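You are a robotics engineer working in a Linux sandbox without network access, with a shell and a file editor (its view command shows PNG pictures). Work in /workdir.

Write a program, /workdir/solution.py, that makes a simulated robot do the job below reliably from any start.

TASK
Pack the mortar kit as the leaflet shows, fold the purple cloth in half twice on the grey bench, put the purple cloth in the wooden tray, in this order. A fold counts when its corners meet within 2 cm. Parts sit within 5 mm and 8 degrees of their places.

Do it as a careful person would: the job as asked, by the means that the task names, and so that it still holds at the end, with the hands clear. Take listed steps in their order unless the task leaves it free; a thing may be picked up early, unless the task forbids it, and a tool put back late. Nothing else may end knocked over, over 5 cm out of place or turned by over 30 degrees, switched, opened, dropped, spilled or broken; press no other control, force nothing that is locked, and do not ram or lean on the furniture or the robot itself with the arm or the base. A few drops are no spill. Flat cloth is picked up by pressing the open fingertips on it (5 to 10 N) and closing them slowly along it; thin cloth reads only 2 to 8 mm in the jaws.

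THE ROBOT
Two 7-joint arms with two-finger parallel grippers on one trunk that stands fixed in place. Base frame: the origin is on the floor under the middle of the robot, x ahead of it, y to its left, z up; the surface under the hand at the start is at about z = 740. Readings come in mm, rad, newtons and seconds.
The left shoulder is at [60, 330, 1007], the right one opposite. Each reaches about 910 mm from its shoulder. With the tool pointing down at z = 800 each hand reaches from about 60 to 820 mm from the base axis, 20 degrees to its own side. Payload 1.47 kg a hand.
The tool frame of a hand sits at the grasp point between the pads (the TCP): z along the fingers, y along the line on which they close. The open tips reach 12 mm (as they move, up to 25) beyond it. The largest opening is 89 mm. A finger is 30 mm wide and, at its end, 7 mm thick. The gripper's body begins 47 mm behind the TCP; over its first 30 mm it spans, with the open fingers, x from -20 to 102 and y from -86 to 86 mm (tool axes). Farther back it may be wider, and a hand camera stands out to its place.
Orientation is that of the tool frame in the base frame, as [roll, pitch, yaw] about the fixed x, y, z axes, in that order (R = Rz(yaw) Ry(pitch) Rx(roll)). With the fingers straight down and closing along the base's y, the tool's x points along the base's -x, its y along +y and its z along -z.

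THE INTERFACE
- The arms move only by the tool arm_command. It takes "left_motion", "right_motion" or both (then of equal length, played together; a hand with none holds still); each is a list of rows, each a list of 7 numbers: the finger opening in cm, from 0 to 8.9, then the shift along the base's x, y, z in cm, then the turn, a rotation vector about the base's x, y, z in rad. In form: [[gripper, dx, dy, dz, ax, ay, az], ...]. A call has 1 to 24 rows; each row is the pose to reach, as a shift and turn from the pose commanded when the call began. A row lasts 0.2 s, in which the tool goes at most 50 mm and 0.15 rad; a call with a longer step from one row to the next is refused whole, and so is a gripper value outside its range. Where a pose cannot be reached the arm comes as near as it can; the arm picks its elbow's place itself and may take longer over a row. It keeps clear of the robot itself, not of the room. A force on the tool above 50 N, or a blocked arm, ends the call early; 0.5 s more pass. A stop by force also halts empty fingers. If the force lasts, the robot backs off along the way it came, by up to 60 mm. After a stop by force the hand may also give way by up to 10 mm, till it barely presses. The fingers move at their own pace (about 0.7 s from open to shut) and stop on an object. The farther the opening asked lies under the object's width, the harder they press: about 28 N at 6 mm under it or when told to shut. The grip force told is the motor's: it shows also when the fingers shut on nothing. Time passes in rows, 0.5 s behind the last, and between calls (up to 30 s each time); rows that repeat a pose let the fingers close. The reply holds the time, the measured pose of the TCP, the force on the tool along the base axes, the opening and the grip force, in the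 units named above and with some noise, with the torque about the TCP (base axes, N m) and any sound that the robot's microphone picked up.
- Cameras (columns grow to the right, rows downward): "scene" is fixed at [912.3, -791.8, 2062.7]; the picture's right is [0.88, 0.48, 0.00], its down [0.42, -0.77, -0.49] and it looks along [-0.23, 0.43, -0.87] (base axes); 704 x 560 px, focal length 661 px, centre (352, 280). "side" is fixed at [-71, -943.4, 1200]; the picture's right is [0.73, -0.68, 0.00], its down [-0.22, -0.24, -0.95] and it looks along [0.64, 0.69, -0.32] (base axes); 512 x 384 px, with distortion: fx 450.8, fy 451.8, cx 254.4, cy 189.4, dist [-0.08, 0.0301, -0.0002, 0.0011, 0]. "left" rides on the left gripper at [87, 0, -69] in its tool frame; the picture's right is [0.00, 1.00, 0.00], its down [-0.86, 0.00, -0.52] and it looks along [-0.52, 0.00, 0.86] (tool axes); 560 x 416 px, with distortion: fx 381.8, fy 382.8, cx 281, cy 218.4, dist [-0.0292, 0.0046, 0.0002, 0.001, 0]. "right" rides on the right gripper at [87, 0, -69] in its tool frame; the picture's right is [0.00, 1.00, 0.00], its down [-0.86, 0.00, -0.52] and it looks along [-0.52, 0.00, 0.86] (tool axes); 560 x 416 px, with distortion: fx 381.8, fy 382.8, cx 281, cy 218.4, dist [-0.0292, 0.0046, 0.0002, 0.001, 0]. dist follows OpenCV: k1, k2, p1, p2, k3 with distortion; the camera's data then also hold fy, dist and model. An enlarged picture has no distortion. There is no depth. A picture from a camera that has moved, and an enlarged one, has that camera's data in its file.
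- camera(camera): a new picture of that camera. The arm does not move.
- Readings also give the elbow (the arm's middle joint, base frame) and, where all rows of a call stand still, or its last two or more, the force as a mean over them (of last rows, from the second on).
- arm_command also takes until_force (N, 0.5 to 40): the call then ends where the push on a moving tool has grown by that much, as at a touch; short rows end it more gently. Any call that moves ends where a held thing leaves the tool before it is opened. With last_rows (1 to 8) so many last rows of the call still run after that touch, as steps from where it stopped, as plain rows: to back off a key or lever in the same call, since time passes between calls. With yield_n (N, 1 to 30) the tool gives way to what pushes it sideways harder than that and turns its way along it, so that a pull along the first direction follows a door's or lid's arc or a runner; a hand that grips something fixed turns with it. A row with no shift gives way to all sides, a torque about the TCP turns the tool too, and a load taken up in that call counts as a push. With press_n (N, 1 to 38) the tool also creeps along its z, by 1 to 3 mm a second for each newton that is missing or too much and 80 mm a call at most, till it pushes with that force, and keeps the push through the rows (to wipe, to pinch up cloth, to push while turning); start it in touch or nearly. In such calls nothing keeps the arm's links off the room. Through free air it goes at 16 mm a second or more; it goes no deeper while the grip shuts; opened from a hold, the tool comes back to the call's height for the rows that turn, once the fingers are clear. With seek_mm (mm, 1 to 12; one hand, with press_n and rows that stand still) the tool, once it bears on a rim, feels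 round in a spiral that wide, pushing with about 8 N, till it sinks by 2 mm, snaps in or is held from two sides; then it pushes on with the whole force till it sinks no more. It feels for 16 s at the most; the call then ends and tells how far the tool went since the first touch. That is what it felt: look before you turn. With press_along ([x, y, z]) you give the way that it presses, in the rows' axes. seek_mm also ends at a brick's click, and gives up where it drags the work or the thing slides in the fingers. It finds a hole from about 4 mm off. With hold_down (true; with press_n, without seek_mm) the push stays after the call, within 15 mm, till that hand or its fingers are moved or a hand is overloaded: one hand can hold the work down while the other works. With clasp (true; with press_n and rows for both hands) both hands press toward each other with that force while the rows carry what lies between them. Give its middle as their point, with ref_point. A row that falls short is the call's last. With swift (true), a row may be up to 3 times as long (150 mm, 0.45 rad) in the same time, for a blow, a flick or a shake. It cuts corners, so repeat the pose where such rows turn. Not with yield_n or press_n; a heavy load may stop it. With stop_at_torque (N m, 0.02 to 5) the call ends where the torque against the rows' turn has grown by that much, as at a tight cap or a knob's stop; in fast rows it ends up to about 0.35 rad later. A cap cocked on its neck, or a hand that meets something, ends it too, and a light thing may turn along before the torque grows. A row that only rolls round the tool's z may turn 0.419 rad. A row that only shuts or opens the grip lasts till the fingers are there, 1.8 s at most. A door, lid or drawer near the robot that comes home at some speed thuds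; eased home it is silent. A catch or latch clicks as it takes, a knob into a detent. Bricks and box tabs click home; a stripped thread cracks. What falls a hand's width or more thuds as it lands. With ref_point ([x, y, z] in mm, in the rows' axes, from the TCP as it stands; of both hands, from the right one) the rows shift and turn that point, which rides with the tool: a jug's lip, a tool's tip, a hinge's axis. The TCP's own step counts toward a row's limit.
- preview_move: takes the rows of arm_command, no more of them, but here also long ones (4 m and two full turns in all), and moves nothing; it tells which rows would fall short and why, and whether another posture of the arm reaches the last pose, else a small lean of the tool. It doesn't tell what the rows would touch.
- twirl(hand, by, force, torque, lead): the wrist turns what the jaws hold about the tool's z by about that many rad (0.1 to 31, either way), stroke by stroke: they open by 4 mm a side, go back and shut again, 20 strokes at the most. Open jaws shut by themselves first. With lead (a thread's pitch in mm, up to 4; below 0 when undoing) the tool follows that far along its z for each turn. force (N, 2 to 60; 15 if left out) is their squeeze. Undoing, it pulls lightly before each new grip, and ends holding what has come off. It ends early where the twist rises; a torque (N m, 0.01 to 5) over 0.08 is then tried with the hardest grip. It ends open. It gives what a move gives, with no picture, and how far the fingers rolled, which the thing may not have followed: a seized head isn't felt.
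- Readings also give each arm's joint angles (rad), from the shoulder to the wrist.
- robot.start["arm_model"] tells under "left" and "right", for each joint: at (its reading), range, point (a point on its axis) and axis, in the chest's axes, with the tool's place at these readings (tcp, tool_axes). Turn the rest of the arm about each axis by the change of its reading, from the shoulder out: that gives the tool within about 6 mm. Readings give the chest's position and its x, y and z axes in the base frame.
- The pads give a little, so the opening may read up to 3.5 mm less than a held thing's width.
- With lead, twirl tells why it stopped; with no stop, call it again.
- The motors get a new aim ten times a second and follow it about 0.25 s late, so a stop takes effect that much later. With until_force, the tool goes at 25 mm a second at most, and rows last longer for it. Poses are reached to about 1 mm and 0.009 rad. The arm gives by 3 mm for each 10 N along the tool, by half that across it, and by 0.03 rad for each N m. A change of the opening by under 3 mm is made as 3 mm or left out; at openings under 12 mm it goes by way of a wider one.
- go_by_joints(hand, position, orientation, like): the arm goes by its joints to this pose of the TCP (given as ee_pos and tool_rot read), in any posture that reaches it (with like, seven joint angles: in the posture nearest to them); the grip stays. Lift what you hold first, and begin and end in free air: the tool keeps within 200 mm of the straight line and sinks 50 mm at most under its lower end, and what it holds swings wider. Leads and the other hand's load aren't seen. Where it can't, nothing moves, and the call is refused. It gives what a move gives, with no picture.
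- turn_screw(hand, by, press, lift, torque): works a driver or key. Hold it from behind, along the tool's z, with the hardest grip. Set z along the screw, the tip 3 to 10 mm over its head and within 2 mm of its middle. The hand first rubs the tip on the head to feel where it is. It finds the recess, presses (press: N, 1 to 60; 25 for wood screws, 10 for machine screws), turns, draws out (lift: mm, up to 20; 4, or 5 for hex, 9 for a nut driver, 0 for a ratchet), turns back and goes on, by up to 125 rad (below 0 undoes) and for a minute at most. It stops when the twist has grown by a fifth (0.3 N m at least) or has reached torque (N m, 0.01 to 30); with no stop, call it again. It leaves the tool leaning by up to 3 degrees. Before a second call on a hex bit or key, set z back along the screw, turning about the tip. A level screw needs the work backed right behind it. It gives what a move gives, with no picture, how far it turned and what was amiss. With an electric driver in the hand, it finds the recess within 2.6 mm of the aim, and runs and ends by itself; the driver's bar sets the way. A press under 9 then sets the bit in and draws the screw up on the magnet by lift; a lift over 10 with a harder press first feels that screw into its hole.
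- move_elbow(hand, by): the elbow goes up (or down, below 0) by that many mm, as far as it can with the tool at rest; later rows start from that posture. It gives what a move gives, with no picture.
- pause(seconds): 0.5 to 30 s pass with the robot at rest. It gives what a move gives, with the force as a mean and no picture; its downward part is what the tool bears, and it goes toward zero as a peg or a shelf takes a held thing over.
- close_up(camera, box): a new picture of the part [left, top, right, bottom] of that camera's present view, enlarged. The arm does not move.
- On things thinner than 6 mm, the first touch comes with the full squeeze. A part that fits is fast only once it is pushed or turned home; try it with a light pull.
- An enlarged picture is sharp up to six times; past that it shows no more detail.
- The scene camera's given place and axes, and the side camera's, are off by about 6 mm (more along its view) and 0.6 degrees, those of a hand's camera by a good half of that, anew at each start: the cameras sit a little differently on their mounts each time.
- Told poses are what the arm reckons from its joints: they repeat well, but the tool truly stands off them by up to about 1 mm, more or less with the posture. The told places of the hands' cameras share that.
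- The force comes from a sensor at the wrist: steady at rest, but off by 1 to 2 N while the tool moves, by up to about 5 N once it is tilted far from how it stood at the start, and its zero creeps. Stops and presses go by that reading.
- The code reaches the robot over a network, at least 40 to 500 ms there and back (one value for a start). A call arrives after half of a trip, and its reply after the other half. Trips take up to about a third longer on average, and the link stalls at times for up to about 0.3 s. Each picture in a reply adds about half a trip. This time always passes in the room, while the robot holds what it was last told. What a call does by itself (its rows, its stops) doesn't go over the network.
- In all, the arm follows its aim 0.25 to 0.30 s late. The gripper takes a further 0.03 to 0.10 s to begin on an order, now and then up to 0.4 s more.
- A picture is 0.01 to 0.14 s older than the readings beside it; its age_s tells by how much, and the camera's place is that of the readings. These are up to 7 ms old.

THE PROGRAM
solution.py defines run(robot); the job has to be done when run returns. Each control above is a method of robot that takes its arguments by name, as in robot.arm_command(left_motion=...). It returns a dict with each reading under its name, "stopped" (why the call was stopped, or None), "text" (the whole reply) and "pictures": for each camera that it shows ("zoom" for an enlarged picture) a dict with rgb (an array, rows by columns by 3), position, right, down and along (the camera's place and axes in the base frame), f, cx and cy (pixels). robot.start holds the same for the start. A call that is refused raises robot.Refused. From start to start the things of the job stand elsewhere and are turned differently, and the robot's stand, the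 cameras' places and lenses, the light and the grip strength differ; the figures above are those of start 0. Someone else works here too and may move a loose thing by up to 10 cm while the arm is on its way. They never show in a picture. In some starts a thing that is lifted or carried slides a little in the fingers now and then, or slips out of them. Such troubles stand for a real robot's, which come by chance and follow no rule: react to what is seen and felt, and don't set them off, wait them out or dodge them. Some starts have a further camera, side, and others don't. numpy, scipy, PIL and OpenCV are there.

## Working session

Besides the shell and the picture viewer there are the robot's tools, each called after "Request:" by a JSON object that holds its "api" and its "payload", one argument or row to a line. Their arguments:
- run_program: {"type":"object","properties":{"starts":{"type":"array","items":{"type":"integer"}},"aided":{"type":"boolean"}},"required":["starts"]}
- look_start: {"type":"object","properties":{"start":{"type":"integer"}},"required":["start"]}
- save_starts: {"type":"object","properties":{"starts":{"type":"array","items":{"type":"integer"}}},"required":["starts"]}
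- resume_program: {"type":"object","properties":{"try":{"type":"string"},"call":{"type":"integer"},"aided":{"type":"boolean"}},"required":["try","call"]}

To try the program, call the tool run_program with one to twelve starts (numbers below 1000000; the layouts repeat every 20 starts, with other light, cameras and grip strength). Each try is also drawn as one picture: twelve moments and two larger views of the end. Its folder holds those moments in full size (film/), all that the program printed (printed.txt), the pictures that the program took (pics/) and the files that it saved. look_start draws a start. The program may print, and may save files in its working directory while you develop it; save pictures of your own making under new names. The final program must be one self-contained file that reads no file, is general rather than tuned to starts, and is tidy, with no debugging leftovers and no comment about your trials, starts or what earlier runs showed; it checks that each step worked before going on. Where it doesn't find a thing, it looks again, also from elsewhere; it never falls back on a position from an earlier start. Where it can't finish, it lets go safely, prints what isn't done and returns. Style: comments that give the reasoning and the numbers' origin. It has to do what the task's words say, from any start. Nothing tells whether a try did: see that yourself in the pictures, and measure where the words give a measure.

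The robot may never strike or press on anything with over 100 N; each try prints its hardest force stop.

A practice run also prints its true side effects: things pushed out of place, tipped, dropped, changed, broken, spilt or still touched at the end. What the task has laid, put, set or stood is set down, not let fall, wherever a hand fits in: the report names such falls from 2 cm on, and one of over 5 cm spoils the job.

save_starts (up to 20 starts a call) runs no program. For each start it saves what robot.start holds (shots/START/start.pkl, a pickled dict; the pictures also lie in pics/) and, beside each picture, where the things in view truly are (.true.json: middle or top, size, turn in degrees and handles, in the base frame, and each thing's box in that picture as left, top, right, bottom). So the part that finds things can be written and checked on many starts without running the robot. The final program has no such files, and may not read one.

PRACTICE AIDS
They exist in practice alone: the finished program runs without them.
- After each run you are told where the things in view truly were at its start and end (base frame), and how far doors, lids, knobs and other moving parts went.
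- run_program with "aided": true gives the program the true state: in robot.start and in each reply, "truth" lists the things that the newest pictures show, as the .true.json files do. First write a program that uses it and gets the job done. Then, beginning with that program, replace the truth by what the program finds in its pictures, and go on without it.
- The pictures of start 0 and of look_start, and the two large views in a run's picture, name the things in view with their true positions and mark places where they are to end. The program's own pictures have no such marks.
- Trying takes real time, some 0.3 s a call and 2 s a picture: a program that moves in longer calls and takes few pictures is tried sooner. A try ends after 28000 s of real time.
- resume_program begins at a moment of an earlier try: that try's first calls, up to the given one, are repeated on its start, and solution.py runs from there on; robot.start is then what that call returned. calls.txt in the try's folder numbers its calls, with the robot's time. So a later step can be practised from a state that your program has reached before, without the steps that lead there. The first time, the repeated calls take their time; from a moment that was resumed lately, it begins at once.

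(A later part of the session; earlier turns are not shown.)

```bash
cd /workdir && cat src/i_cloth.py
```

```text
# ---------------------------------------------------------------------------- folding the cloth

BOTH = {"left": 1, "right": -1}     # on which side of the cloth each hand works
FLAT_PINCH = 54.0       # opening for gathering flat cloth; wider leaves a ridge, narrower slips
EDGE_PINCH = 46.0       # opening for pushing an edge up against the other finger
GRIP_LINE = 64.0        # the strip is held this far from its open side, just short of its middle
FLAP_END = 40.0         # the pinched hem unrolls to 44; the way into the tray takes the extra 4 back
NEAREST_STRIP = 480.0   # with the strip's open side nearer than this the wrists meet the trunk
TRAY_FLOOR = BENCH + 5


class Mishap(Exception):
    """A move with the cloth has to be broken off."""


class Folder:
    """Folds the cloth and takes it to the tray.

    First fold: both hands pinch up the long middle line, so that the halves hang alike, and lay
    them down as a strip.  Second fold: the right hand turns the strip's right end, the flap, over
    onto its left end.  Then it nips the round side of the packet and draws it into the tray, the
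    corners trailing.  Each step is repeated from a fresh look until the cloth is seen as it should be.
    """

    def __init__(self, scene):
        self.scene, self.arms, self.things = scene, scene.arms, scene.things
        self.depth = self.length = None     # the open cloth's sides

    def first_fold(self):
        for _ in range(5):
            cloth = self.see_ends()
            if self.depth is None:
                self.depth, self.length = cloth.depth, cloth.length
            if self.is_strip(cloth):
                return
            if cloth.depth < 0.75 * self.depth or cloth.length < 0.9 * self.length:
                break
            self.attempt(self.lift_and_lay, cloth)
        raise GiveUp("the cloth does not come to lie in even halves")

    def second_fold(self):
        self.scene.park("left")
        self.arms.settle("right", mirrored("right", 450, 200, BENCH + 200), 0.0)
        for _ in range(5):
            cloth = self.see_folded()
            # The flap may be a little short in the tray, but here it has the way there before it.
            if self.is_packet(cloth) and self.even_up(9.0):
                return
            if not self.is_strip(cloth):
                break
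            self.attempt(self.turn_over, cloth)
        raise GiveUp("the corners do not meet in the second fold")

    def transfer(self):
        for _ in range(5):
            if not self.things["tray"].covers(self.scene.cloth.centre):
                self.see_tray()
            packet, tray = self.see_folded(), self.things["tray"]
            if not self.is_packet(packet):
                break
            if all(tray.covers(corner, -2.0) for corner in packet.corners) and self.even_up(13.0):
                return
            if any(tray.covers(corner, 30.0) for corner in packet.corners):
                break
            self.attempt(self.draw_into_tray, packet)
        raise GiveUp("the cloth does not come to lie folded inside the tray")

    def attempt(self, move, cloth):
        try:
            move(cloth)
        except Mishap:
            self.scene.let_go()

    def check(self, why, *holding):
        """Break off if an arm has run into something, or if one of these hands has lost the cloth."""
        collided = why and "fell short" not in why and "left the tool" not in why
        if collided or not all(self.arms.grips(hand) for hand in holding):
            raise Mishap

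    def check_unmoved(self, cloth, *hands):
        """Break off if the cloth has been moved since it was measured."""
        if any(cloth.has_moved(self.arms.look(hand)) for hand in hands):
            raise Mishap

    # -- looking

    def floor(self, p):
        return TRAY_FLOOR if self.things["tray"].covers(p) else BENCH

    def see(self, stations):
        """Find the cloth from poses that depend on where it lies; stations(cloth) gives hand -> pose."""
        for attempt in range(4):
            guess = self.scene.cloth
            if guess:
                goals = {hand: np.r_[in_reach(hand, p[:3]), p[3:]] for hand, p in stations(guess).items()}
                for hand in goals:
                    self.scene.rise(hand)
                self.arms.go(goals)
                views = [self.arms.look(hand) for hand in goals]
                self.scene.cloth = cloth = find_cloth(views, self.floor(guess.centre) + 2, guess.yaw)
                if cloth and cloth.whole and np.linalg.norm(cloth.centre - guess.centre) < 25:
                    return cloth
            if not self.scene.cloth or attempt:
                self.scene.park("left")
                self.scene.cloth = find_cloth(self.scene.survey("right", attempt))
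        raise GiveUp("the cloth cannot be seen as a whole")

    def see_ends(self):
        """Each hand looks at the end that it would grip."""
        for hand, side in BOTH.items():
            self.scene.rise(hand, BENCH + 200)
            self.arms.settle(hand, mirrored(hand, 450, 330, BENCH + 200), -90.0 * side)
        return self.see(lambda cloth: {
            hand: pose(at_height(cloth.centre + side * cloth.left * (cloth.length / 2 - 15), BENCH + 200),
                       cloth.yaw - 90 * side, 89) for hand, side in BOTH.items()})

    def see_folded(self):
        """The right hand's camera looks straight down on the folded cloth's open side."""
        return self.see(lambda cloth: {"right": pose(at_height(
            cloth.centre + cloth.ahead * (cloth.depth / 2 - 35), BENCH + 70 + cloth.length / 2), cloth.yaw, 89)})

    def see_tray(self):
        """Make sure of where the tray stands, from the same side as the way into it is worked."""
        tray, yaw = self.things["tray"], azimuth(self.tray_axis()) + 90
        above = in_reach("right", at_height(tray.place + 60 * heading(yaw), BENCH + 240))
        self.scene.travel("right", pose(above, yaw, 89))
        if not self.scene.find("tray", [self.arms.look("right")], tray.place):
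            self.scene.search("tray", "right")

    def is_strip(self, cloth):
        """Corners that miss each other by 2 cm make the strip deeper or longer by 1 cm or more."""
        return (abs(cloth.depth - self.depth / 2) < 10 and abs(cloth.length - self.length) < 16
                and cloth.square > 0.85)

    def is_packet(self, cloth):
        """The layers fan out at the round side, which adds up to 1 cm to the depth."""
        return (abs(cloth.depth - self.depth / 2) < 20 and abs(cloth.length - self.length / 2) < 16
                and cloth.square > 0.82)

    # -- the first fold

    def pinch(self, cloth, poses, shift, force):
        """Press the open fingertips on the cloth and close them slowly, the hands moving by shift."""
        arms, paths = self.arms, {}
        for height in (75, 12):
            self.check(arms.go({hand: np.r_[p[:2], BENCH + height - tip_short(p[6]), p[3:]]
                                for hand, p in poses.items()}))
        self.check_unmoved(cloth, *poses)
        for hand in poses:
            arms.touch(hand)
            start = arms.now(hand)
            end = pose(start[:3] + shift, start[3], 0)
            rows = np.r_[[start] * 3, np.linspace(start, end, 7 if np.any(shift) else 11), [end] * 3]
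            rows[:, 2] += tip_short(start[6]) - tip_short(rows[:, 6])
            paths[hand] = rows
        self.check(arms.play(paths, press_n=force), *poses)

    def strip_place(self, cloth):
        """Where the middle of the strip's open side is to lie.

        The strip and the fingers that work round it must keep off board and tray, and all must be
        in reach.  Within that, it is best in line with the tray and near where the cloth lies.
        """
        half, width, tray = self.length / 2, self.depth / 2, self.things["tray"]
        room = np.concatenate([dotted(contour(profile, 0), 12.0)[0] for profile in (
            [(-width - 45, half + 6), (45, half + 6)], [(-GRIP_LINE - 15, half + 36), (-GRIP_LINE + 15, half + 36)])])
        nearest = max(self.scene.front + width + 20, NEAREST_STRIP)
        places = Grid((nearest, cloth.centre[1] - 90), (nearest + 200, cloth.centre[1] + 90), 5.0)
        places = places.points(BENCH).reshape(-1, 3)
        entry = tray.place - 200 * self.tray_axis()
        cost = np.abs(places[:, 0] - GRIP_LINE - min(entry[0], 520)) + 0.3 * np.abs(places[:, 1] - cloth.centre[1])
        for thing in (self.things["board"], tray):
            own = thing.own((places[:, None] + room).reshape(-1, 3))[:, :2]
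            gap = (np.abs(own) - thing.shape.plan[0][:, :2].max(0)).max(1).reshape(len(places), -1).min(1)
            cost += 30 * np.maximum(10 - gap, 0)
        for hand, far in (("right", (-14, half, 0)), ("left", (-GRIP_LINE, 80, 0))):
            cost += 30 * np.maximum(np.linalg.norm((places + far - SHOULDER[hand])[:, :2], axis=1) - REACH + 10, 0)
        return places[cost.argmin()]

    def lift_and_lay(self, cloth):
        arms, ahead, poses = self.arms, heading(0), {}
        for (hand, side), corners in zip(BOTH.items(), (cloth.corners[2:], cloth.corners[:2])):
            # The fingers take in the hem, unless the tray or the board stands right beside it.
            for inside in (11, 17, 23, 29):
                grip = corners.mean(0) - side * cloth.left * inside
                if not any(self.things[name].covers(grip, 22.0) for name in ("tray", "board")):
                    break
            poses[hand] = pose(grip, cloth.yaw - 90 * side, FLAT_PINCH)
        goal = self.strip_place(cloth)
        self.pinch(cloth, poses, np.zeros(3), 8.0)
        grips = [arms.tip(hand) for hand in BOTH]
        middle, yaw = np.mean(grips, axis=0), azimuth(grips[0] - grips[1]) - 90
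        # The cloth does not stretch: 2 mm of slack a side keeps it from being pulled out of the jaws.
        half = np.linalg.norm(grips[0] - grips[1]) / 2 - 2
        hang = self.depth / 2 - FLAT_PINCH / 2
        end = goal - ahead * (hang + 2)

        def both(p, height, yaw=0.0, lean=0.0, opening=0.0):
            return {hand: pose(at_height(p, BENCH + height) + side * half * heading(yaw + 90),
                               yaw - 90 * side, opening, (lean, 0)) for hand, side in BOTH.items()}

        # Up till it hangs clear of board and tray, over, and down toward the robot so that it trails.
        self.check(arms.through([both(middle, hang + 40, yaw), both(end + ahead * 180, hang + 40)], 18.0), *BOTH)
        self.check(arms.go(both(end + ahead * 180, hang + 40), rows=3), *BOTH)
        self.check(arms.go(both(end + ahead * 86, hang - 20, lean=6), rows=10), *BOTH)
        self.scene.cloth = Outline(goal - ahead * self.depth / 4, 0.0, self.depth / 2, self.length)
        self.check(arms.go(both(end, 16, lean=20), rows=14))
        arms.go(both(end, 16, lean=20, opening=24), rows=4)
        # Drawing the open fingers on toward the robot smooths the crease out.
        self.check(arms.go(both(end - ahead * 47, 31, lean=20, opening=24), step=12.0))
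        arms.go(both(end - ahead * 47, 115, opening=24))

    # -- the second fold

    def turn_over(self, strip):
        arms, hand, corner = self.arms, "right", strip.corners[2]
        start, end = strip.corners[1:3] - strip.ahead * GRIP_LINE
        # The outer finger starts 5 off the edge and pushes it up against the inner one, which stays.
        self.pinch(strip, {hand: pose(start + strip.left * (EDGE_PINCH / 2 - 5), strip.yaw, EDGE_PINCH)},
                   strip.left * EDGE_PINCH / 2, 6.0)
        # A triangular way keeps the cloth slack, so that the lower half is hardly dragged along.
        start, end = arms.tip(hand), at_height(end - strip.left * (FLAP_END + 4), BENCH + 18)
        share = np.linspace(0, 1, 25)[1:, None]
        way = start + share * (end - start) + 150 * UP * np.maximum(1 - np.hypot(2 * share - 1, 0.06), 0)
        self.check(arms.play({hand: [pose(p, strip.yaw, 0) for p in way]}), hand)
        # The lower corner still shows, and the flap follows it if it has been dragged.
        lower = find_cloth([arms.look(hand)], BENCH + 3, strip.yaw)
        if lower:
            found = lower.points[(lower.points @ (strip.ahead + strip.left)).argmax()]
            corner = found if np.linalg.norm(found - corner) < 30 else corner
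        release = corner - strip.ahead * (GRIP_LINE + 1) - strip.left * FLAP_END
        self.scene.cloth = Outline(strip.centre + strip.left * self.length / 4, strip.yaw, strip.depth, self.length / 2)
        self.check(arms.move(hand, to=at_height(release, BENCH + 15), rows=2))
        arms.move(hand, opening=26, rows=4)
        self.check(arms.move(hand, by=strip.left * 45, step=10.0))
        arms.move(hand, by=UP * 45)
        self.press_hem(at_height(corner, BENCH + 2), strip)

    def press_hem(self, corner, cloth):
        """The pinch leaves the hem bent up; stroke it flat with the shut fingers, a finger's width at a time."""
        arms, hand = self.arms, "right"
        for back in (14, 48, 82):
            spot = corner - cloth.ahead * back
            way = [pose(at_height(spot - cloth.left * inside, corner[2] + height), cloth.yaw, 0)
                   for inside, height in ((36, 38), (36, 12), (8, 7))]
            self.check(arms.play({hand: between(arms.now(hand), way[0], rows=3) + between(*way[:2], rows=2)
                                  + between(*way[1:], rows=4)}))
            arms.play({hand: [arms.now(hand)] * 4}, press_n=6.0)
            arms.move(hand, by=UP * 30)

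    def even_up(self, allowed):
        """Draw the flap out if it ends more than `allowed` short.  Returns whether the corners meet.

        The top corner stands about 10 above the others, which leaves 17 of the task's 2 cm.
        """
        arms, hand, opening, stroke = self.arms, "right", 28.0, 14.0
        for strokes_left in (2, 1, 0):
            packet = self.scene.cloth
            corner, floor = packet.corners[2], self.floor(packet.centre)
            above = at_height(corner - packet.ahead * 60 - packet.left * 15, BENCH + 110)
            arms.go({hand: pose(above, packet.yaw, 89)})
            view = arms.look(hand)
            flap, longest = packet.hem_ends(view, 18)
            if longest - flap <= allowed or not strokes_left:
                return longest - flap < 17
            # One finger pins the lower layers just outside the flap; the other slides the flap up to it.
            spot = corner - packet.ahead * 50 + packet.left * (packet.hem_ends(view, 50)[0] + 4 - opening / 2)
            arms.go({hand: pose(at_height(spot, floor + 35), packet.yaw, opening)}, rows=4)
            arms.touch(hand, 40.0)
            if arms.tip(hand)[2] < floor + 10:      # else a finger has met the tray's rim
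                start, end = arms.now(hand), arms.target(hand, by=packet.left * stroke / 2, opening=opening - stroke)
                arms.play({hand: [start] * 3 + between(start, end, rows=4) + [end] * 2}, press_n=3.0)
            arms.move(hand, by=UP * 40, step=10.0)
            self.see_folded()

    # -- into the tray

    def tray_axis(self):
        """The way into the tray: across its longer sides, away from the cloth."""
        return heading(wrap(self.things["tray"].yaw + 90, -90, 180))

    def nip(self, packet):
        """Hold the packet down with the left hand and take its round side in the right one.

        Pinching from above misses the lowest layer, so the hand leans over till one finger lies on
        the bench, and that finger pushes the fold in between the jaws.  The lean is nearly the most
        that keeps the gripper's body off the bench.
        """
        arms, left, lean = self.arms, packet.left, 52.0
        nose = at_height(packet.edge(packet.corners[2] - packet.ahead * 62, -left), BENCH)
        fingers = left * np.sin(np.radians(lean)) - UP * np.cos(np.radians(lean))
        closing = np.cross(fingers, packet.ahead)
        closing *= np.sign(closing[2])

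        def lower_finger_at(inside, height, opening):
            gap = max(opening, 7.0)
            tip = nose + left * inside + UP * (height + 7 * closing[2]) + closing * gap / 2 + fingers * tip_short(gap)
            return pose(tip, packet.yaw, opening, left * lean)

        def holder_at(inside, height):
            return pose(nose + left * inside + UP * height, packet.yaw, 0, -left * 20)

        self.check(arms.go({"right": lower_finger_at(-10, 60, 24)}))
        self.check_unmoved(packet, "right")
        self.check(arms.go({"left": holder_at(140, 110)}))
        self.check(arms.go({"left": holder_at(80, 16), "right": lower_finger_at(-10, 7, 24)}))
        arms.touch("left", force=8.0)
        arms.touch("right", force=2.0)
        bench = arms.tip("right")[2] - lower_finger_at(-10, 0, 24)[2]
        self.check(arms.go({"right": lower_finger_at(14, bench, 24)}, rows=5))
        shut = lower_finger_at(18, bench + 3, 0)
        why = arms.play({"right": between(arms.now("right"), shut, rows=5) + [shut] * 3})
        arms.go({"left": holder_at(110, 60)})
        self.scene.park("left")
        self.check(why, "right")

    def draw_into_tray(self, packet):
        """Draw the packet along the bench and over the rim.  Its layers would part if it hung freely."""
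        arms, hand = self.arms, "right"
        self.nip(packet)
        start, tray, axis = arms.now(hand), self.things["tray"], self.tray_axis()
        first, last = at_height(start, BENCH), tray.place - axis * 150
        pull = np.linalg.norm(last - first) / 3
        rows = []
        for t in np.linspace(0, 1, 15)[1:]:
            # A cubic curve leaves along the packet and arrives along the tray's axis.
            p = ((1 - t) ** 2 * ((1 + 2 * t) * first - 3 * t * pull * packet.left)
                 + t ** 2 * ((3 - 2 * t) * last - 3 * (1 - t) * pull * axis))
            yaw = packet.yaw + t * (azimuth(axis) + 90 - packet.yaw)
            height = np.interp(t, [0, 0.6], [start[2], BENCH + 60])
            rows.append(pose(at_height(p, height), yaw, 0, heading(yaw + 90) * (52 - 27 * t)))
        self.check(arms.play({hand: rows}), hand)
        self.scene.cloth = Outline(tray.place, azimuth(axis) + 90, packet.depth, packet.length)
        # The hand ends as near the far wall as its opening fingers allow, which brings the corners in.
        self.check(arms.move(hand, to=tray.place + axis * 52 + UP * 50, step=14.0))
        self.check(arms.move(hand, to=tray.place + axis * 72 + UP * 19, step=10.0))
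        arms.move(hand, by=UP * 4, opening=24, rows=4)
        arms.move(hand, by=axis * 16 + UP * 30, step=8.0)
        arms.move(hand, by=UP * 80)
```

```bash
cd /workdir && cat src/a_head.py src/b_arms.py src/g_scene.py src/j_run.py
```

```text
"""Pack the mortar kit, fold the purple cloth twice and lay it in the wooden tray.

Lengths are in mm and angles in degrees, in the base frame, unless a name says otherwise.
Everything is found with the two hand cameras, which first calibrate themselves on the
bench.  The left hand packs the kit; both hands fold and carry the cloth.
"""
from collections import namedtuple

import cv2
import numpy as np
from scipy import ndimage, optimize
from scipy.spatial.transform import Rotation as Rot

BENCH = 740.0                       # height of the bench top, from the robot's description
UP = np.array([0.0, 0.0, 1.0])
SHOULDER = {"left": np.array([60.0, 330.0, 1007.0]), "right": np.array([60.0, -330.0, 1007.0])}


class GiveUp(Exception):
    """A step cannot be finished; the text says why."""


def unit(v):
    return np.asarray(v, float) / max(np.linalg.norm(v), 1e-9)


def heading(angle):
    """The level unit vector at this azimuth."""
    return np.array([np.cos(np.radians(angle)), np.sin(np.radians(angle)), 0.0])


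def azimuth(v):
    return float(np.degrees(np.arctan2(v[1], v[0])))


def wrap(angle, about=0.0, period=360.0):
    """The equivalent of an angle that is nearest to `about`."""
    return about + (angle - about + period / 2) % period - period / 2


def spin(angle):
    return Rot.from_euler("z", angle, degrees=True)


def at_height(p, z):
    return np.array([p[0], p[1], z], float)


# ---------------------------------------------------------------------------- arms
# A hand's pose is seven numbers: the place of the shut fingertips (x, y, z), the azimuth of
# the gripper's camera side, the lean (by how many degrees the fingers point toward +x and
# toward +y) and the opening.

TIP = np.array([0.0, 0.0, 25.0])    # the shut fingertips lie this far beyond the TCP
REACH = 690.0                       # level reach from the shoulder, 30 short of a straight elbow
WRIST_RANGE = 155.0                 # the last joint turns +-175 degrees; keep a margin


def tip_short(opening):
    """The fingers swing on links, so open tips end this much short of shut ones (touched off)."""
    return 25.0 - np.interp(opening, [0, 11, 20, 30, 45, 60, 75, 89],
                            [24.3, 25, 25.2, 25, 23.6, 21.4, 17, 12.2])


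def tool_rotation(yaw, lean_x=0.0, lean_y=0.0):
    down = Rot.from_euler("x", 180, degrees=True)
    return Rot.from_rotvec([lean_y, -lean_x, 0], degrees=True) * spin(yaw) * down


def pose(p, yaw, opening, lean=(0.0, 0.0)):
    return np.r_[p, yaw, lean[:2], opening].astype(float)


def bearing(hand, p):
    return azimuth(np.asarray(p)[:2] - SHOULDER[hand][:2])


def in_reach(hand, p):
    """The point itself, or the nearest one that the hand reaches pointing down."""
    d = np.asarray(p, float) - SHOULDER[hand]
    # The wrist is 272 above the fingertips and 76 short of them; upper arm and forearm add up to 649.
    most = min(REACH, 76 + np.sqrt(630 ** 2 - (d[2] + 272) ** 2))
    return at_height(SHOULDER[hand][:2] + unit(d[:2]) * np.clip(np.linalg.norm(d[:2]), 190, most), p[2])


def between(a, b, step=45.0, rows=1):
    """Rows from pose a (left out) to pose b, within a row's limits of 50 mm and 0.15 rad."""
    turn = np.linalg.norm(b[3:6] - a[3:6])
    way = np.linalg.norm(b[:3] - a[:3]) + np.radians(np.linalg.norm(b[4:6] - a[4:6])) * TIP[2]
    return list(np.linspace(a, b, max(rows, int(way / step) + 1, int(turn / 7.5) + 1) + 1)[1:])


class Arms:
    """Moves the hands by absolute poses and keeps the latest readings."""

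    def __init__(self, robot):
        self.robot = robot
        self.state = robot.start
        self.camera = {hand: Camera() for hand in SHOULDER}
        self.opening = {hand: 89.0 for hand in SHOULDER}        # as last ordered
        self.aim = {hand: None for hand in SHOULDER}            # ordered pose, where it is known

    def rotation(self, hand):
        return Rot.from_euler("xyz", self.state[hand + "_tool_rot"])

    def tip(self, hand):
        return np.array(self.state[hand + "_ee_pos"]) + self.rotation(hand).apply(TIP)

    def width(self, hand):
        return float(self.state[hand + "_gripper_width"])

    def grips(self, hand):
        """Whether something keeps the jaws from their order.  Cloth reads 2 or more, and nothing reads 0."""
        return self.width(hand) > self.opening[hand] + 1.0

    def measured(self, hand):
        fingers = self.rotation(hand).apply(UP)
        lean = unit(fingers[:2]) * np.degrees(np.arccos(np.clip(-fingers[2], -1, 1)))
        upright = Rot.from_rotvec([lean[1], -lean[0], 0], degrees=True).inv() * self.rotation(hand)
        # The last joint tells which of the yaw's equivalents the wrist is really at.
        roll = np.degrees(self.state[hand + "_joint angles"][6]) * (1 if hand == "left" else -1)
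        yaw = wrap(azimuth(upright.apply([1, 0, 0])), roll + bearing(hand, self.tip(hand)))
        return pose(self.tip(hand), yaw, self.opening[hand], lean)

    def now(self, hand):
        """The pose that the next rows start from."""
        return self.measured(hand) if self.aim[hand] is None else self.aim[hand].copy()

    def play(self, paths, **options):
        """Run rows of poses (hand -> rows).  Returns why the arm stopped early, or None."""
        count = max(len(rows) for rows in paths.values())
        for first in range(0, count, 24):
            motion, last = {}, {}
            for hand, rows in paths.items():
                start = self.now(hand)
                turn0 = tool_rotation(*start[3:6])
                motion[hand + "_motion"] = []
                for i in range(first, min(first + 24, count)):
                    last[hand] = np.array(rows[min(i, len(rows) - 1)], float)
                    turn = tool_rotation(*last[hand][3:6])
                    shift = last[hand][:3] - turn.apply(TIP) - start[:3] + turn0.apply(TIP)
                    motion[hand + "_motion"].append([float(np.clip(last[hand][6] / 10, 0, 8.9)),
                                                     *(shift / 10), *(turn * turn0.inv()).as_rotvec()])
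            self.state = self.robot.arm_command(**motion, **options)
            why = self.state["stopped"]
            for hand, row in last.items():
                self.opening[hand] = row[6]
                miss = np.linalg.norm(self.tip(hand) - row[:3])
                # After a stop or a press the robot has chosen its own aim: go by the readings.
                self.aim[hand] = None if why or options or miss > 1.8 else row
                if miss > 12 and not why and not options:
                    why = "fell short"
            if why:
                return why
        return None

    def target(self, hand, to=None, by=(0, 0, 0), yaw=None, lean=None, opening=None):
        """The present pose with some of its parts replaced."""
        a = self.now(hand)
        return pose((a[:3] if to is None else to) + np.asarray(by, float), a[3] if yaw is None else yaw,
                    a[6] if opening is None else opening, a[4:6] if lean is None else lean)

    def go(self, goals, step=45.0, rows=1, **options):
        """Move the hands (hand -> pose) in straight lines, together."""
        rows = max(len(between(self.now(h), goal, step, rows)) for h, goal in goals.items())
        return self.play({h: between(self.now(h), goal, step, rows) for h, goal in goals.items()}, **options)

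    def move(self, hand, step=45.0, rows=1, **parts):
        return self.go({hand: self.target(hand, **parts)}, step, rows)

    def through(self, stations, step=45.0):
        """Move the hands through several stations (each hand -> pose) in as few calls as possible."""
        last, paths = {hand: self.now(hand) for hand in stations[0]}, {hand: [] for hand in stations[0]}
        for goals in stations:
            rows = max(len(between(last[hand], goal, step)) for hand, goal in goals.items())
            for hand, goal in goals.items():
                paths[hand] += between(last[hand], goal, step, rows)
            last = goals
        return self.play(paths)

    def touch(self, hand, depth=20.0, force=3.0):
        """Lower the hand slowly till it meets something.  Returns whether it did."""
        return bool(self.go({hand: self.target(hand, by=-UP * depth)}, step=2.0, until_force=force))

    def settle(self, hand, p, yaw):
        """Go to an upright pose with the elbow above the line from shoulder to wrist.

        The arm picks its own elbow during rows and can wander to a joint's limit.  This plane
        posture is far from all of them.  The link lengths are those of the arm model.
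        """
        side = 1 if hand == "left" else -1
        d = np.asarray(p) + TIP - SHOULDER[hand]
        out, up = np.hypot(d[0], d[1]) - 76.0, d[2] + 247.0
        span, upper, fore = np.hypot(out, up), 297.7, 351.2
        j2 = np.pi / 2 - np.arctan2(up, out) - 0.177 - np.arccos(
            np.clip((upper ** 2 + span ** 2 - fore ** 2) / (2 * upper * span), -1, 1))
        j4 = 3.541 - np.arccos(np.clip((upper ** 2 + fore ** 2 - span ** 2) / (2 * upper * fore), -1, 1))
        swing = np.radians(bearing(hand, p))
        like = [-side * swing, j2, 0.0, j4, 0.0, np.pi - j2 - j4, side * (np.radians(yaw) - swing)]
        try:
            self.state = self.robot.go_by_joints(
                hand=hand, position=[float(v) for v in p + TIP], like=[float(v) for v in like],
                orientation=[float(v) for v in tool_rotation(yaw).as_euler("xyz")])
            self.aim[hand] = None
        except self.robot.Refused:
            self.move(hand, to=p, yaw=yaw, lean=(0, 0))

    def look(self, hand):
        picture = self.robot.camera(camera=hand)["pictures"][hand]
        return View(picture, self.camera[hand], self.tip(hand), self.rotation(hand), self.width(hand))


# ---------------------------------------------------------------------------- the scene

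TRAVEL = BENCH + 115    # fingertips at this height pass over the full stack, which is 93 high
GOOD_FIT = 0.38         # the right thing in the right place scores 0.45 to 0.7

# Places of the left hand (x, y, yaw) from which it sees its side of the bench; the right hand
# mirrors them.  Opposite yaws serve the calibration.  The second round looks from elsewhere.
SURVEYS = [[(500, 330, -90), (480, 60, -90), (560, 150, 0), (480, 0, 90), (480, 380, 90)],
           [(560, 450, 20), (400, 330, -120), (640, 250, -30), (400, 120, 120), (560, -80, 0), (430, -120, 60)]]
SURVEY_HEIGHT = BENCH + 290     # above the leaflet, which is 266 high


def mirrored(hand, x, y, z):
    return np.array([x, y if hand == "left" else -y, z], float)


def hand_boxes(opening):
    """Boxes round the fingers and the gripper: back, front, half width, underside, from the tips."""
    return [(-15, 15, opening / 2 + 8, 0), (-15, 15, opening / 2 + 20, 14), (-56, 102, 86, 68)]


def box_gaps(tip, yaw, boxes, points):
    """For each box and point: their level distance, and the point's height over the underside."""
    x, y, z = spin(-yaw).apply(points - tip).T
    back, front, half, underside = np.array(boxes, float).T[:, :, None]
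    return np.maximum(np.maximum(back - x, x - front), np.abs(y) - half), z - underside


class Scene:
    """The things on the bench as last seen."""

    def __init__(self, arms):
        self.arms = arms
        self.things = {}
        self.cloth = None
        self.front = None       # the bench reaches at least this near to the robot

    def park(self, hand):
        """Put a hand out of the other's way, in a good posture."""
        self.rise(hand, SURVEY_HEIGHT - 90)
        self.arms.settle(hand, mirrored(hand, 400, 480, SURVEY_HEIGHT - 40), 0.0)

    def rise(self, hand, height=TRAVEL):
        tip = self.arms.tip(hand)
        if tip[2] < height - 2:
            self.arms.move(hand, to=at_height(tip, height), step=30.0)

    def let_go(self):
        """Set down whatever the hands hold, open them and lift them clear."""
        arms = self.arms
        holding = [hand for hand in SHOULDER if arms.grips(hand)]
        if holding:
            arms.go({hand: arms.target(hand, to=at_height(arms.tip(hand), BENCH + 4)) for hand in holding},
                    step=4.0, until_force=4.0)
            arms.go({hand: arms.target(hand, opening=min(arms.width(hand) + 14, 89)) for hand in holding}, rows=4)
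        for hand in SHOULDER:
            self.rise(hand, BENCH + 200)

    def travel(self, hand, goal):
        """Go to a pose by way of the travelling height."""
        start = self.arms.now(hand)
        over = [np.r_[p[:2], max(p[2], TRAVEL), p[3:]] for p in (start, goal)]
        why = self.arms.through([{hand: p} for p in over + [goal]])
        if why:
            self.rise(hand)
        return why is None

    def survey(self, hand, attempt=0):
        self.rise(hand, SURVEY_HEIGHT)
        views = []
        for x, y, yaw in SURVEYS[attempt % 2]:
            self.arms.move(hand, to=mirrored(hand, x, y, SURVEY_HEIGHT),
                           yaw=yaw if hand == "left" else -yaw, lean=(0, 0), opening=89)
            views.append(self.arms.look(hand))
        return views

    def find(self, name, views, around=None, reach=140.0):
        """Look for a thing in the views, everywhere or round a place.  Returns whether it was found."""
        low, high = ((220, -640), (780, 640)) if around is None else (around[:2] - reach, around[:2] + reach)
        others = [thing for other, thing in self.things.items() if other != name]
        found = [thing for thing in candidates(name, views, low, high)
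                 if not any(other.covers(thing.place, 4.0) for other in others)]
        board = self.things.get("board")
        if board and name in PARTS and (around is None or board.covers(around, reach)):
            # A part may also lie on the board, in its place or, after a slip, anywhere.
            for base in {BOARD_TOP, PARTS[name].seat[2]}:
                for thing in candidates(name, views, board.place - 115, board.place + 115, BENCH + base)[:2]:
                    if board.covers(thing.place) and thing.score > 0.2:
                        found.append(thing.refitted(views, 4.0, rise=6.0) if len(views) > 1 else thing)
        best = max(found, key=lambda thing: thing.score, default=None)
        if best is None or best.score < GOOD_FIT:
            return False
        self.things[name] = best
        return True

    def search(self, name, hand):
        """Find a thing that is not where it was expected, from both rounds of places if need be."""
        for attempt in range(3):
            if self.find(name, self.survey(hand, attempt)):
                return
        raise GiveUp(f"the {name} cannot be found")

    def first_look(self):
        """Calibrate both cameras and find the tray, the board and the parts."""
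        views = {}
        for hand in ("left", "right"):
            self.arms.settle(hand, mirrored(hand, 500, 330, SURVEY_HEIGHT), -90.0 if hand == "left" else 90.0)
        for hand in ("right", "left"):
            views[hand] = self.survey(hand)
            calibrate(self.arms.camera[hand], views[hand])
            if hand == "right":
                if not self.find("tray", views[hand]):
                    self.search("tray", hand)
                self.park(hand)
        self.cloth = find_cloth(views["left"] + views["right"])
        # Each find rules its place out for the next, so the least mistakable things come first.
        for name in ("board", "mortar", "cover", "sieve", "pestle", "brush", "scoop"):
            if not self.find(name, views["left"]):
                self.search(name, "left")
        self.front = self.obstacles()[:, 0].min()

    def obstacles(self, *but):
        return np.concatenate([thing.top_points() for name, thing in self.things.items() if name not in but])


# ---------------------------------------------------------------------------- the job

def run(robot):
    scene = Scene(Arms(robot))
    packer, folder = Packer(scene), Folder(scene)
    steps = [("finding the things", scene.first_look),
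             ("packing the mortar kit", packer.pack_all),
             ("the cloth's first fold", folder.first_fold),
             ("the cloth's second fold", folder.second_fold),
             ("putting the cloth in the tray", folder.transfer),
             ("the last check of the kit", packer.check_all)]
    try:
        while steps:
            steps[0][1]()
            steps.pop(0)
    except (GiveUp, robot.Refused) as reason:
        print(f"Stopped: {reason}.")
    finally:
        print("Not done: " + "; ".join(text for text, _ in steps) + "." if steps else "The job is done.")
        scene.let_go()
```

```bash
cd /workdir && cat src/h_kit.py
```

```text
# ---------------------------------------------------------------------------- packing the kit

Part = namedtuple("Part", "width grip seat rim")
# In the leaflet's order.  width: across the jaws.  grip: the fingertips' place on the part (x, z),
# near its balance and just above where its seat's rim will be.  seat: its place on the board.
# rim: the height of the edge that it has to pass on its way in.
PARTS = {
    "mortar": Part(56, (0, 27), (-66.6, 49.6, 12), BOARD_TOP),
    "sieve": Part(56, (0, 16), (-66.6, 49.6, 43), 57),
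    "cover": Part(18, (0, 15), (-66.6, 49.6, 64), 71),
    "pestle": Part(15, (0, 6.5), (37.5, 52.6, 19), BOARD_TOP),
    "brush": Part(19, (25, 6), (8.3, -9.3, 23), BOARD_TOP),
    "scoop": Part(30, (-15, 6), (17.7, -62.3, 23), BOARD_TOP),
}
JAW_ROOM = 16.0     # the jaws open this much wider than the part
SQUEEZE = 10.0      # ordering this much less than its width gives the full 28 N


def overlap(name):
    """How far down the fingers reach on a part: it can sag by so much and still be held."""
    return SHAPES[name].height - PARTS[name].grip[1]


class Packer:
    """Packs the kit with the left hand, on whose side it lies."""

    hand = "left"

    def __init__(self, scene):
        self.scene, self.arms, self.things = scene, scene.arms, scene.things
        self.packed = set()

    def pack_all(self):
        self.measure_board()
        for name in PARTS:
            self.pack(name)
        self.check_all()

    def check_all(self):
        """Look over the packed kit and see to any part in doubt.  The cover vouches for the stack."""
        views = self.measure_board()
        for name in ("cover", "pestle", "brush", "scoop"):
            part = self.seat(name).refitted(views, 5.0, rise=5.0)
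            if part.score < GOOD_FIT or not self.seated(part):
                self.pack(name)
        self.scene.park(self.hand)

    def pack(self, name):
        """Move a part until it is seen in its place; it may be moved away or slip on the way."""
        self.packed.discard(name)
        for _ in range(10):
            part = self.hover_over(name)
            if self.seated(part):
                self.packed.add(name)
                return
            if self.pick(part):
                self.place(part)
        raise GiveUp(f"the {name} will not go into its place")

    def seat(self, name):
        board = self.things["board"]
        return Thing(name, board.world(PARTS[name].seat), board.yaw)

    def seated(self, part):
        """Well inside the task's 5 mm and 8 degrees; a part left on a rim stands 5 or more too high."""
        seat, period = self.seat(part.name), part.shape.period
        off = part.place - seat.place
        return (np.hypot(off[0], off[1]) < 3.8 and abs(off[2]) < 3.2
                and (not period or abs(wrap(part.yaw - seat.yaw, 0, period)) < 5))

    def move_board(self, board):
        """Take a new pose of the board; what is packed goes with it."""
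        self.things["board"] = board
        self.things.update({name: self.seat(name) for name in self.packed})

    def measure_board(self):
        """Fit the board from close by and from opposite sides.  Returns the two views.

        The mean of the two fits is its place.  Half their difference is what the camera is still
        off by at this range, as that error turns with the hand.
        """
        camera = self.arms.camera[self.hand]
        for _ in range(3):
            board, views = self.things["board"], []
            for yaw in wrap(board.yaw, -90, 180) + np.array([0.0, 180.0]):
                self.scene.travel(self.hand, pose(at_height(board.place + 15 * heading(yaw), TRAVEL), yaw, 89))
                views.append(self.arms.look(self.hand))
                self.hide_packed(views[-1])
            first, second = (board.refitted([view], 6.0) for view in views)
            error = (first.place - second.place) / 2
            if min(first.score, second.score) > GOOD_FIT and np.linalg.norm(error) < 4:
                self.move_board(Thing("board", first.place - error, (first.yaw + second.yaw) / 2))
                camera.mount[:3] -= views[0].told_axes.T @ error
                for view in views:
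                    view.correct(camera)
                return views
            self.scene.search("board", self.hand)
            self.move_board(self.things["board"])
        raise GiveUp("the board cannot be measured")

    def hide_packed(self, view):
        view.hide([self.things[name].world(solid) for name in self.packed for solid in SHAPES[name].solids])

    def grasp(self, part):
        """The hand's pose for gripping a part, turned so that it keeps clear of the neighbours."""
        spec = PARTS[part.name]
        tip = part.world([spec.grip[0], 0, spec.grip[1] - tip_short(spec.width)])
        ahead, opening = bearing(self.hand, tip), spec.width + JAW_ROOM
        if part.shape.period == 0:
            # The camera's side is best turned away from the leaflet and the wall.
            choices = [(yaw, abs(yaw + 90) / 100) for yaw in np.arange(-135.0, 91.0, 15.0)]
        elif part.shape.period == 180:
            choices = [(yaw, abs(yaw - ahead) / 100) for yaw in wrap(part.yaw + np.array([0, 180]), ahead)]
        else:
            # The camera sees more of a held brush or scoop from its working end.
            choices = [(wrap(part.yaw + 180, ahead), 0), (wrap(part.yaw, ahead), 1)]
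        points = self.scene.obstacles(part.name)

        def merit(choice):
            gap, over = box_gaps(tip, choice[0], hand_boxes(opening), points)
            return np.min(gap[over > -2], initial=10.0) - choice[1]

        yaw = max((choice for choice in choices if abs(choice[0] - ahead) < WRIST_RANGE), key=merit)[0]
        return pose(tip, yaw, opening)

    def hover_over(self, name):
        """Bring the hand over a part, turned as for the grip, and measure the part from there."""
        for _ in range(6):
            guess = self.things[name]
            grasp = self.grasp(guess)
            yaws = [grasp[3]]
            if guess.place[2] > BENCH + 4:
                # Its height is unknown, which takes a second line of sight.
                yaws.insert(0, grasp[3] - 80 * np.sign(grasp[3] - bearing(self.hand, grasp)))
            views = []
            for yaw in yaws:
                above = guess.place + UP * (guess.shape.height + 55) - 8 * heading(yaw)
                self.scene.travel(self.hand, pose(in_reach(self.hand, above), yaw, 89))
                views.append(self.arms.look(self.hand))
            if not self.scene.find(name, views, guess.place):
                self.look_wider(name)
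                continue
            part = self.things[name]
            if np.linalg.norm(part.place - guess.place) < 12 and (len(views) > 1 or part.place[2] == BENCH):
                return part
        raise GiveUp(f"the {name} cannot be measured")

    def look_wider(self, name):
        """Look for a part from higher up and from two sides, and failing that all over the bench."""
        place, views = self.things[name].place, []
        for yaw in (-70.0, 30.0):
            above = in_reach(self.hand, at_height(place + 60 * heading(yaw), BENCH + 200))
            self.scene.travel(self.hand, pose(above, yaw, 89))
            views.append(self.arms.look(self.hand))
        if not self.scene.find(name, views, place, 200.0):
            self.scene.search(name, self.hand)

    def holds(self, name):
        return abs(self.arms.width(self.hand) - PARTS[name].width) < 4

    def let_go(self, name):
        self.arms.move(self.hand, opening=PARTS[name].width + JAW_ROOM - 4, rows=3)
        self.arms.move(self.hand, by=UP * 35, step=15.0)

    def pick(self, part):
        """Grip a part.  Returns whether it is in the jaws as planned."""
        arms, hand, grasp = self.arms, self.hand, self.grasp(part)
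        top = part.place[2] + part.shape.height
        arms.through([{hand: np.r_[grasp[:2], height, grasp[3:]]} for height in (top + 40, top + 6)], step=30.0)
        # The last stretch stops at a touch, in case the part has been moved under a finger.
        arms.go({hand: grasp}, step=5.0, until_force=8.0)
        if np.linalg.norm(arms.tip(hand) - grasp[:3]) > 4:
            arms.move(hand, by=UP * 35)
            return False
        arms.go({hand: grasp})
        arms.move(hand, opening=PARTS[part.name].width - SQUEEZE, rows=5)
        if not self.holds(part.name):
            self.let_go(part.name)
        return self.holds(part.name)

    def carry_rows(self, part, offset, goal):
        """Rows that take a held part to a pose as low as the things on the way allow.

        The straight way competes with ways round, as it is safer to pass the stack than to cross it.
        offset: the part's origin in the hand's level axes.
        """
        start, points = self.arms.now(self.hand), self.scene.obstacles(part.name)
        length, half = part.shape.plan[0][:, :2].max(0)
        boxes = hand_boxes(PARTS[part.name].width) + [(offset[0] - length, offset[0] + length, half, offset[2])]
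        lowest = BENCH + 14 - offset[2]
        best = None
        for side in range(0, 360, 45):
            turned = np.r_[in_reach(self.hand, goal[:3] + 110 * heading(side)), goal[3:]]
            rows = np.array(between(start, turned, 20.0) + between(turned, goal, 20.0))
            for row in rows:
                gap, over = box_gaps(row[:3], row[3], boxes, points)
                row[2] = max(lowest, row[2] + np.max(over[gap < 10], initial=-np.inf) + overlap(part.name) + 2)
            # Rise ahead of an obstacle and sink after it, by at most 15 a row.
            steps = np.abs(np.subtract.outer(np.arange(len(rows)), np.arange(len(rows))))
            rows[:, 2] = (rows[:, 2] - 15 * np.maximum(steps - 1, 0)).max(axis=1)
            cost = (np.square(rows[:, 2] - lowest + 30) * np.linalg.norm(np.diff(
                np.r_[[start], rows][:, :2], axis=0), axis=1)).sum()
            if best is None or cost < best[0]:
                best = cost, rows
        rows = list(best[1])
        return between(start, np.r_[start[:2], rows[0][2], start[3:]], 15.0) + rows + between(rows[-1], goal)

    def in_hand(self, part, offset, twist, view):
        """The held part's place and turn, or None.  It may have slid along or down the jaws, or pitched."""
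        yaw, sag = self.arms.now(self.hand)[3], overlap(part.name) / 2
        along, across = heading(yaw), heading(yaw + 90)

        def posed(q):
            pitch = Rot.from_rotvec(across * q[3] / 50)
            shift = q[0] * along + q[1] * across + q[2] * UP
            return view.tip + shift + pitch.apply(spin(yaw).apply(offset)), pitch * spin(yaw + twist)

        # One view tells a slide from the pose of the grip only roughly, so it has to fit clearly better.
        unmoved = fit(part.shape, [view], posed, [1, 1.5, 0, 0], 0.08)[1]
        q, score = fit(part.shape, [view], lambda q: posed(q - [0, 0, sag, 0]), [9, 1.5, sag + 1, 6], 0.08)
        if score > max(unmoved + 0.07, GOOD_FIT):
            return posed(q * [1, 0, 1, 1] - [0, 0, sag, 0])
        return posed(np.zeros(4)) if unmoved > 0.3 else None

    def carry(self, part, offset, twist, place, yaw):
        """Bring the held part over a place.  If it slips out, find it again and return False."""
        arms, hand, name = self.arms, self.hand, part.name
        above = place + UP * (overlap(name) + 2) - spin(yaw).apply(offset)
        for _ in range(2):
            why = arms.play({hand: self.carry_rows(part, offset, pose(above, yaw, arms.opening[hand]))})
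            if not self.holds(name):
                self.things[name] = Thing(name, at_height(arms.tip(hand), BENCH), arms.now(hand)[3] + twist)
                self.scene.rise(hand)
                self.look_wider(name)
                return False
            if not why:
                return True
        raise GiveUp(f"the way of the {name} is blocked")

    def place(self, part):
        """Carry the gripped part to its seat and set it down; leaves a guess of where it ends."""
        arms, hand, name, seat = self.arms, self.hand, part.name, self.seat(part.name)
        first_yaw = arms.now(hand)[3]
        offset = spin(-first_yaw).apply(part.place - arms.tip(hand)) * [1, 0, 1]    # the jaws centre it
        twist = 180 * round((part.yaw - first_yaw) / 180)
        yaw = wrap(seat.yaw - twist, bearing(hand, seat.place), part.shape.period) if part.shape.period else -90.0
        if not self.carry(part, offset, twist, at_height(seat.place, BENCH + PARTS[name].rim), yaw):
            return
        view = arms.look(hand)
        held = self.in_hand(part, offset, twist, view)
        if held:
            place, turn = held
            view.hide([place + turn.apply(np.concatenate(part.shape.solids))])
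            self.hide_packed(view)
            board = self.things["board"].refitted([view], 3.0)
            if board.score > GOOD_FIT:
                self.move_board(board)
                return self.set_down(name, place + turn.apply(UP * 4) - view.tip)
        # The part or the board is not as it should be: put the part back and measure both anew.
        if self.carry(part, offset, twist, part.place, first_yaw):
            arms.touch(hand, overlap(name) + 6)
            self.let_go(name)
        self.measure_board()

    def set_down(self, name, offset):
        """Lower the held part by touch, feeling round for the way in if it meets the rim."""
        arms, hand, spec, seat = self.arms, self.hand, PARTS[name], self.seat(name)
        yaw = arms.now(hand)[3]
        home = seat.place + UP * 4 - offset
        on_rim = home[2] + spec.rim - spec.seat[2]
        # The clearance is 1.7 or more each way, so steps of 1.8 cannot miss it.
        for along, across in ((0, 0), (1.8, 0), (-1.8, 0), (0, 1.5), (0, -1.5), (3.6, 0), (-3.6, 0), (0, 0)):
            aim = home + along * heading(yaw) + across * heading(yaw + 90)
            arms.move(hand, to=at_height(aim, max(on_rim + 5, arms.tip(hand)[2])))
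            arms.go({hand: arms.target(hand, to=aim - UP * 4)}, step=2.0, until_force=3.0)
            if arms.tip(hand)[2] < on_rim - 2.5 or not self.holds(name):
                break
            arms.move(hand, by=UP * 5)
        self.let_go(name)
        self.things[name] = seat
```

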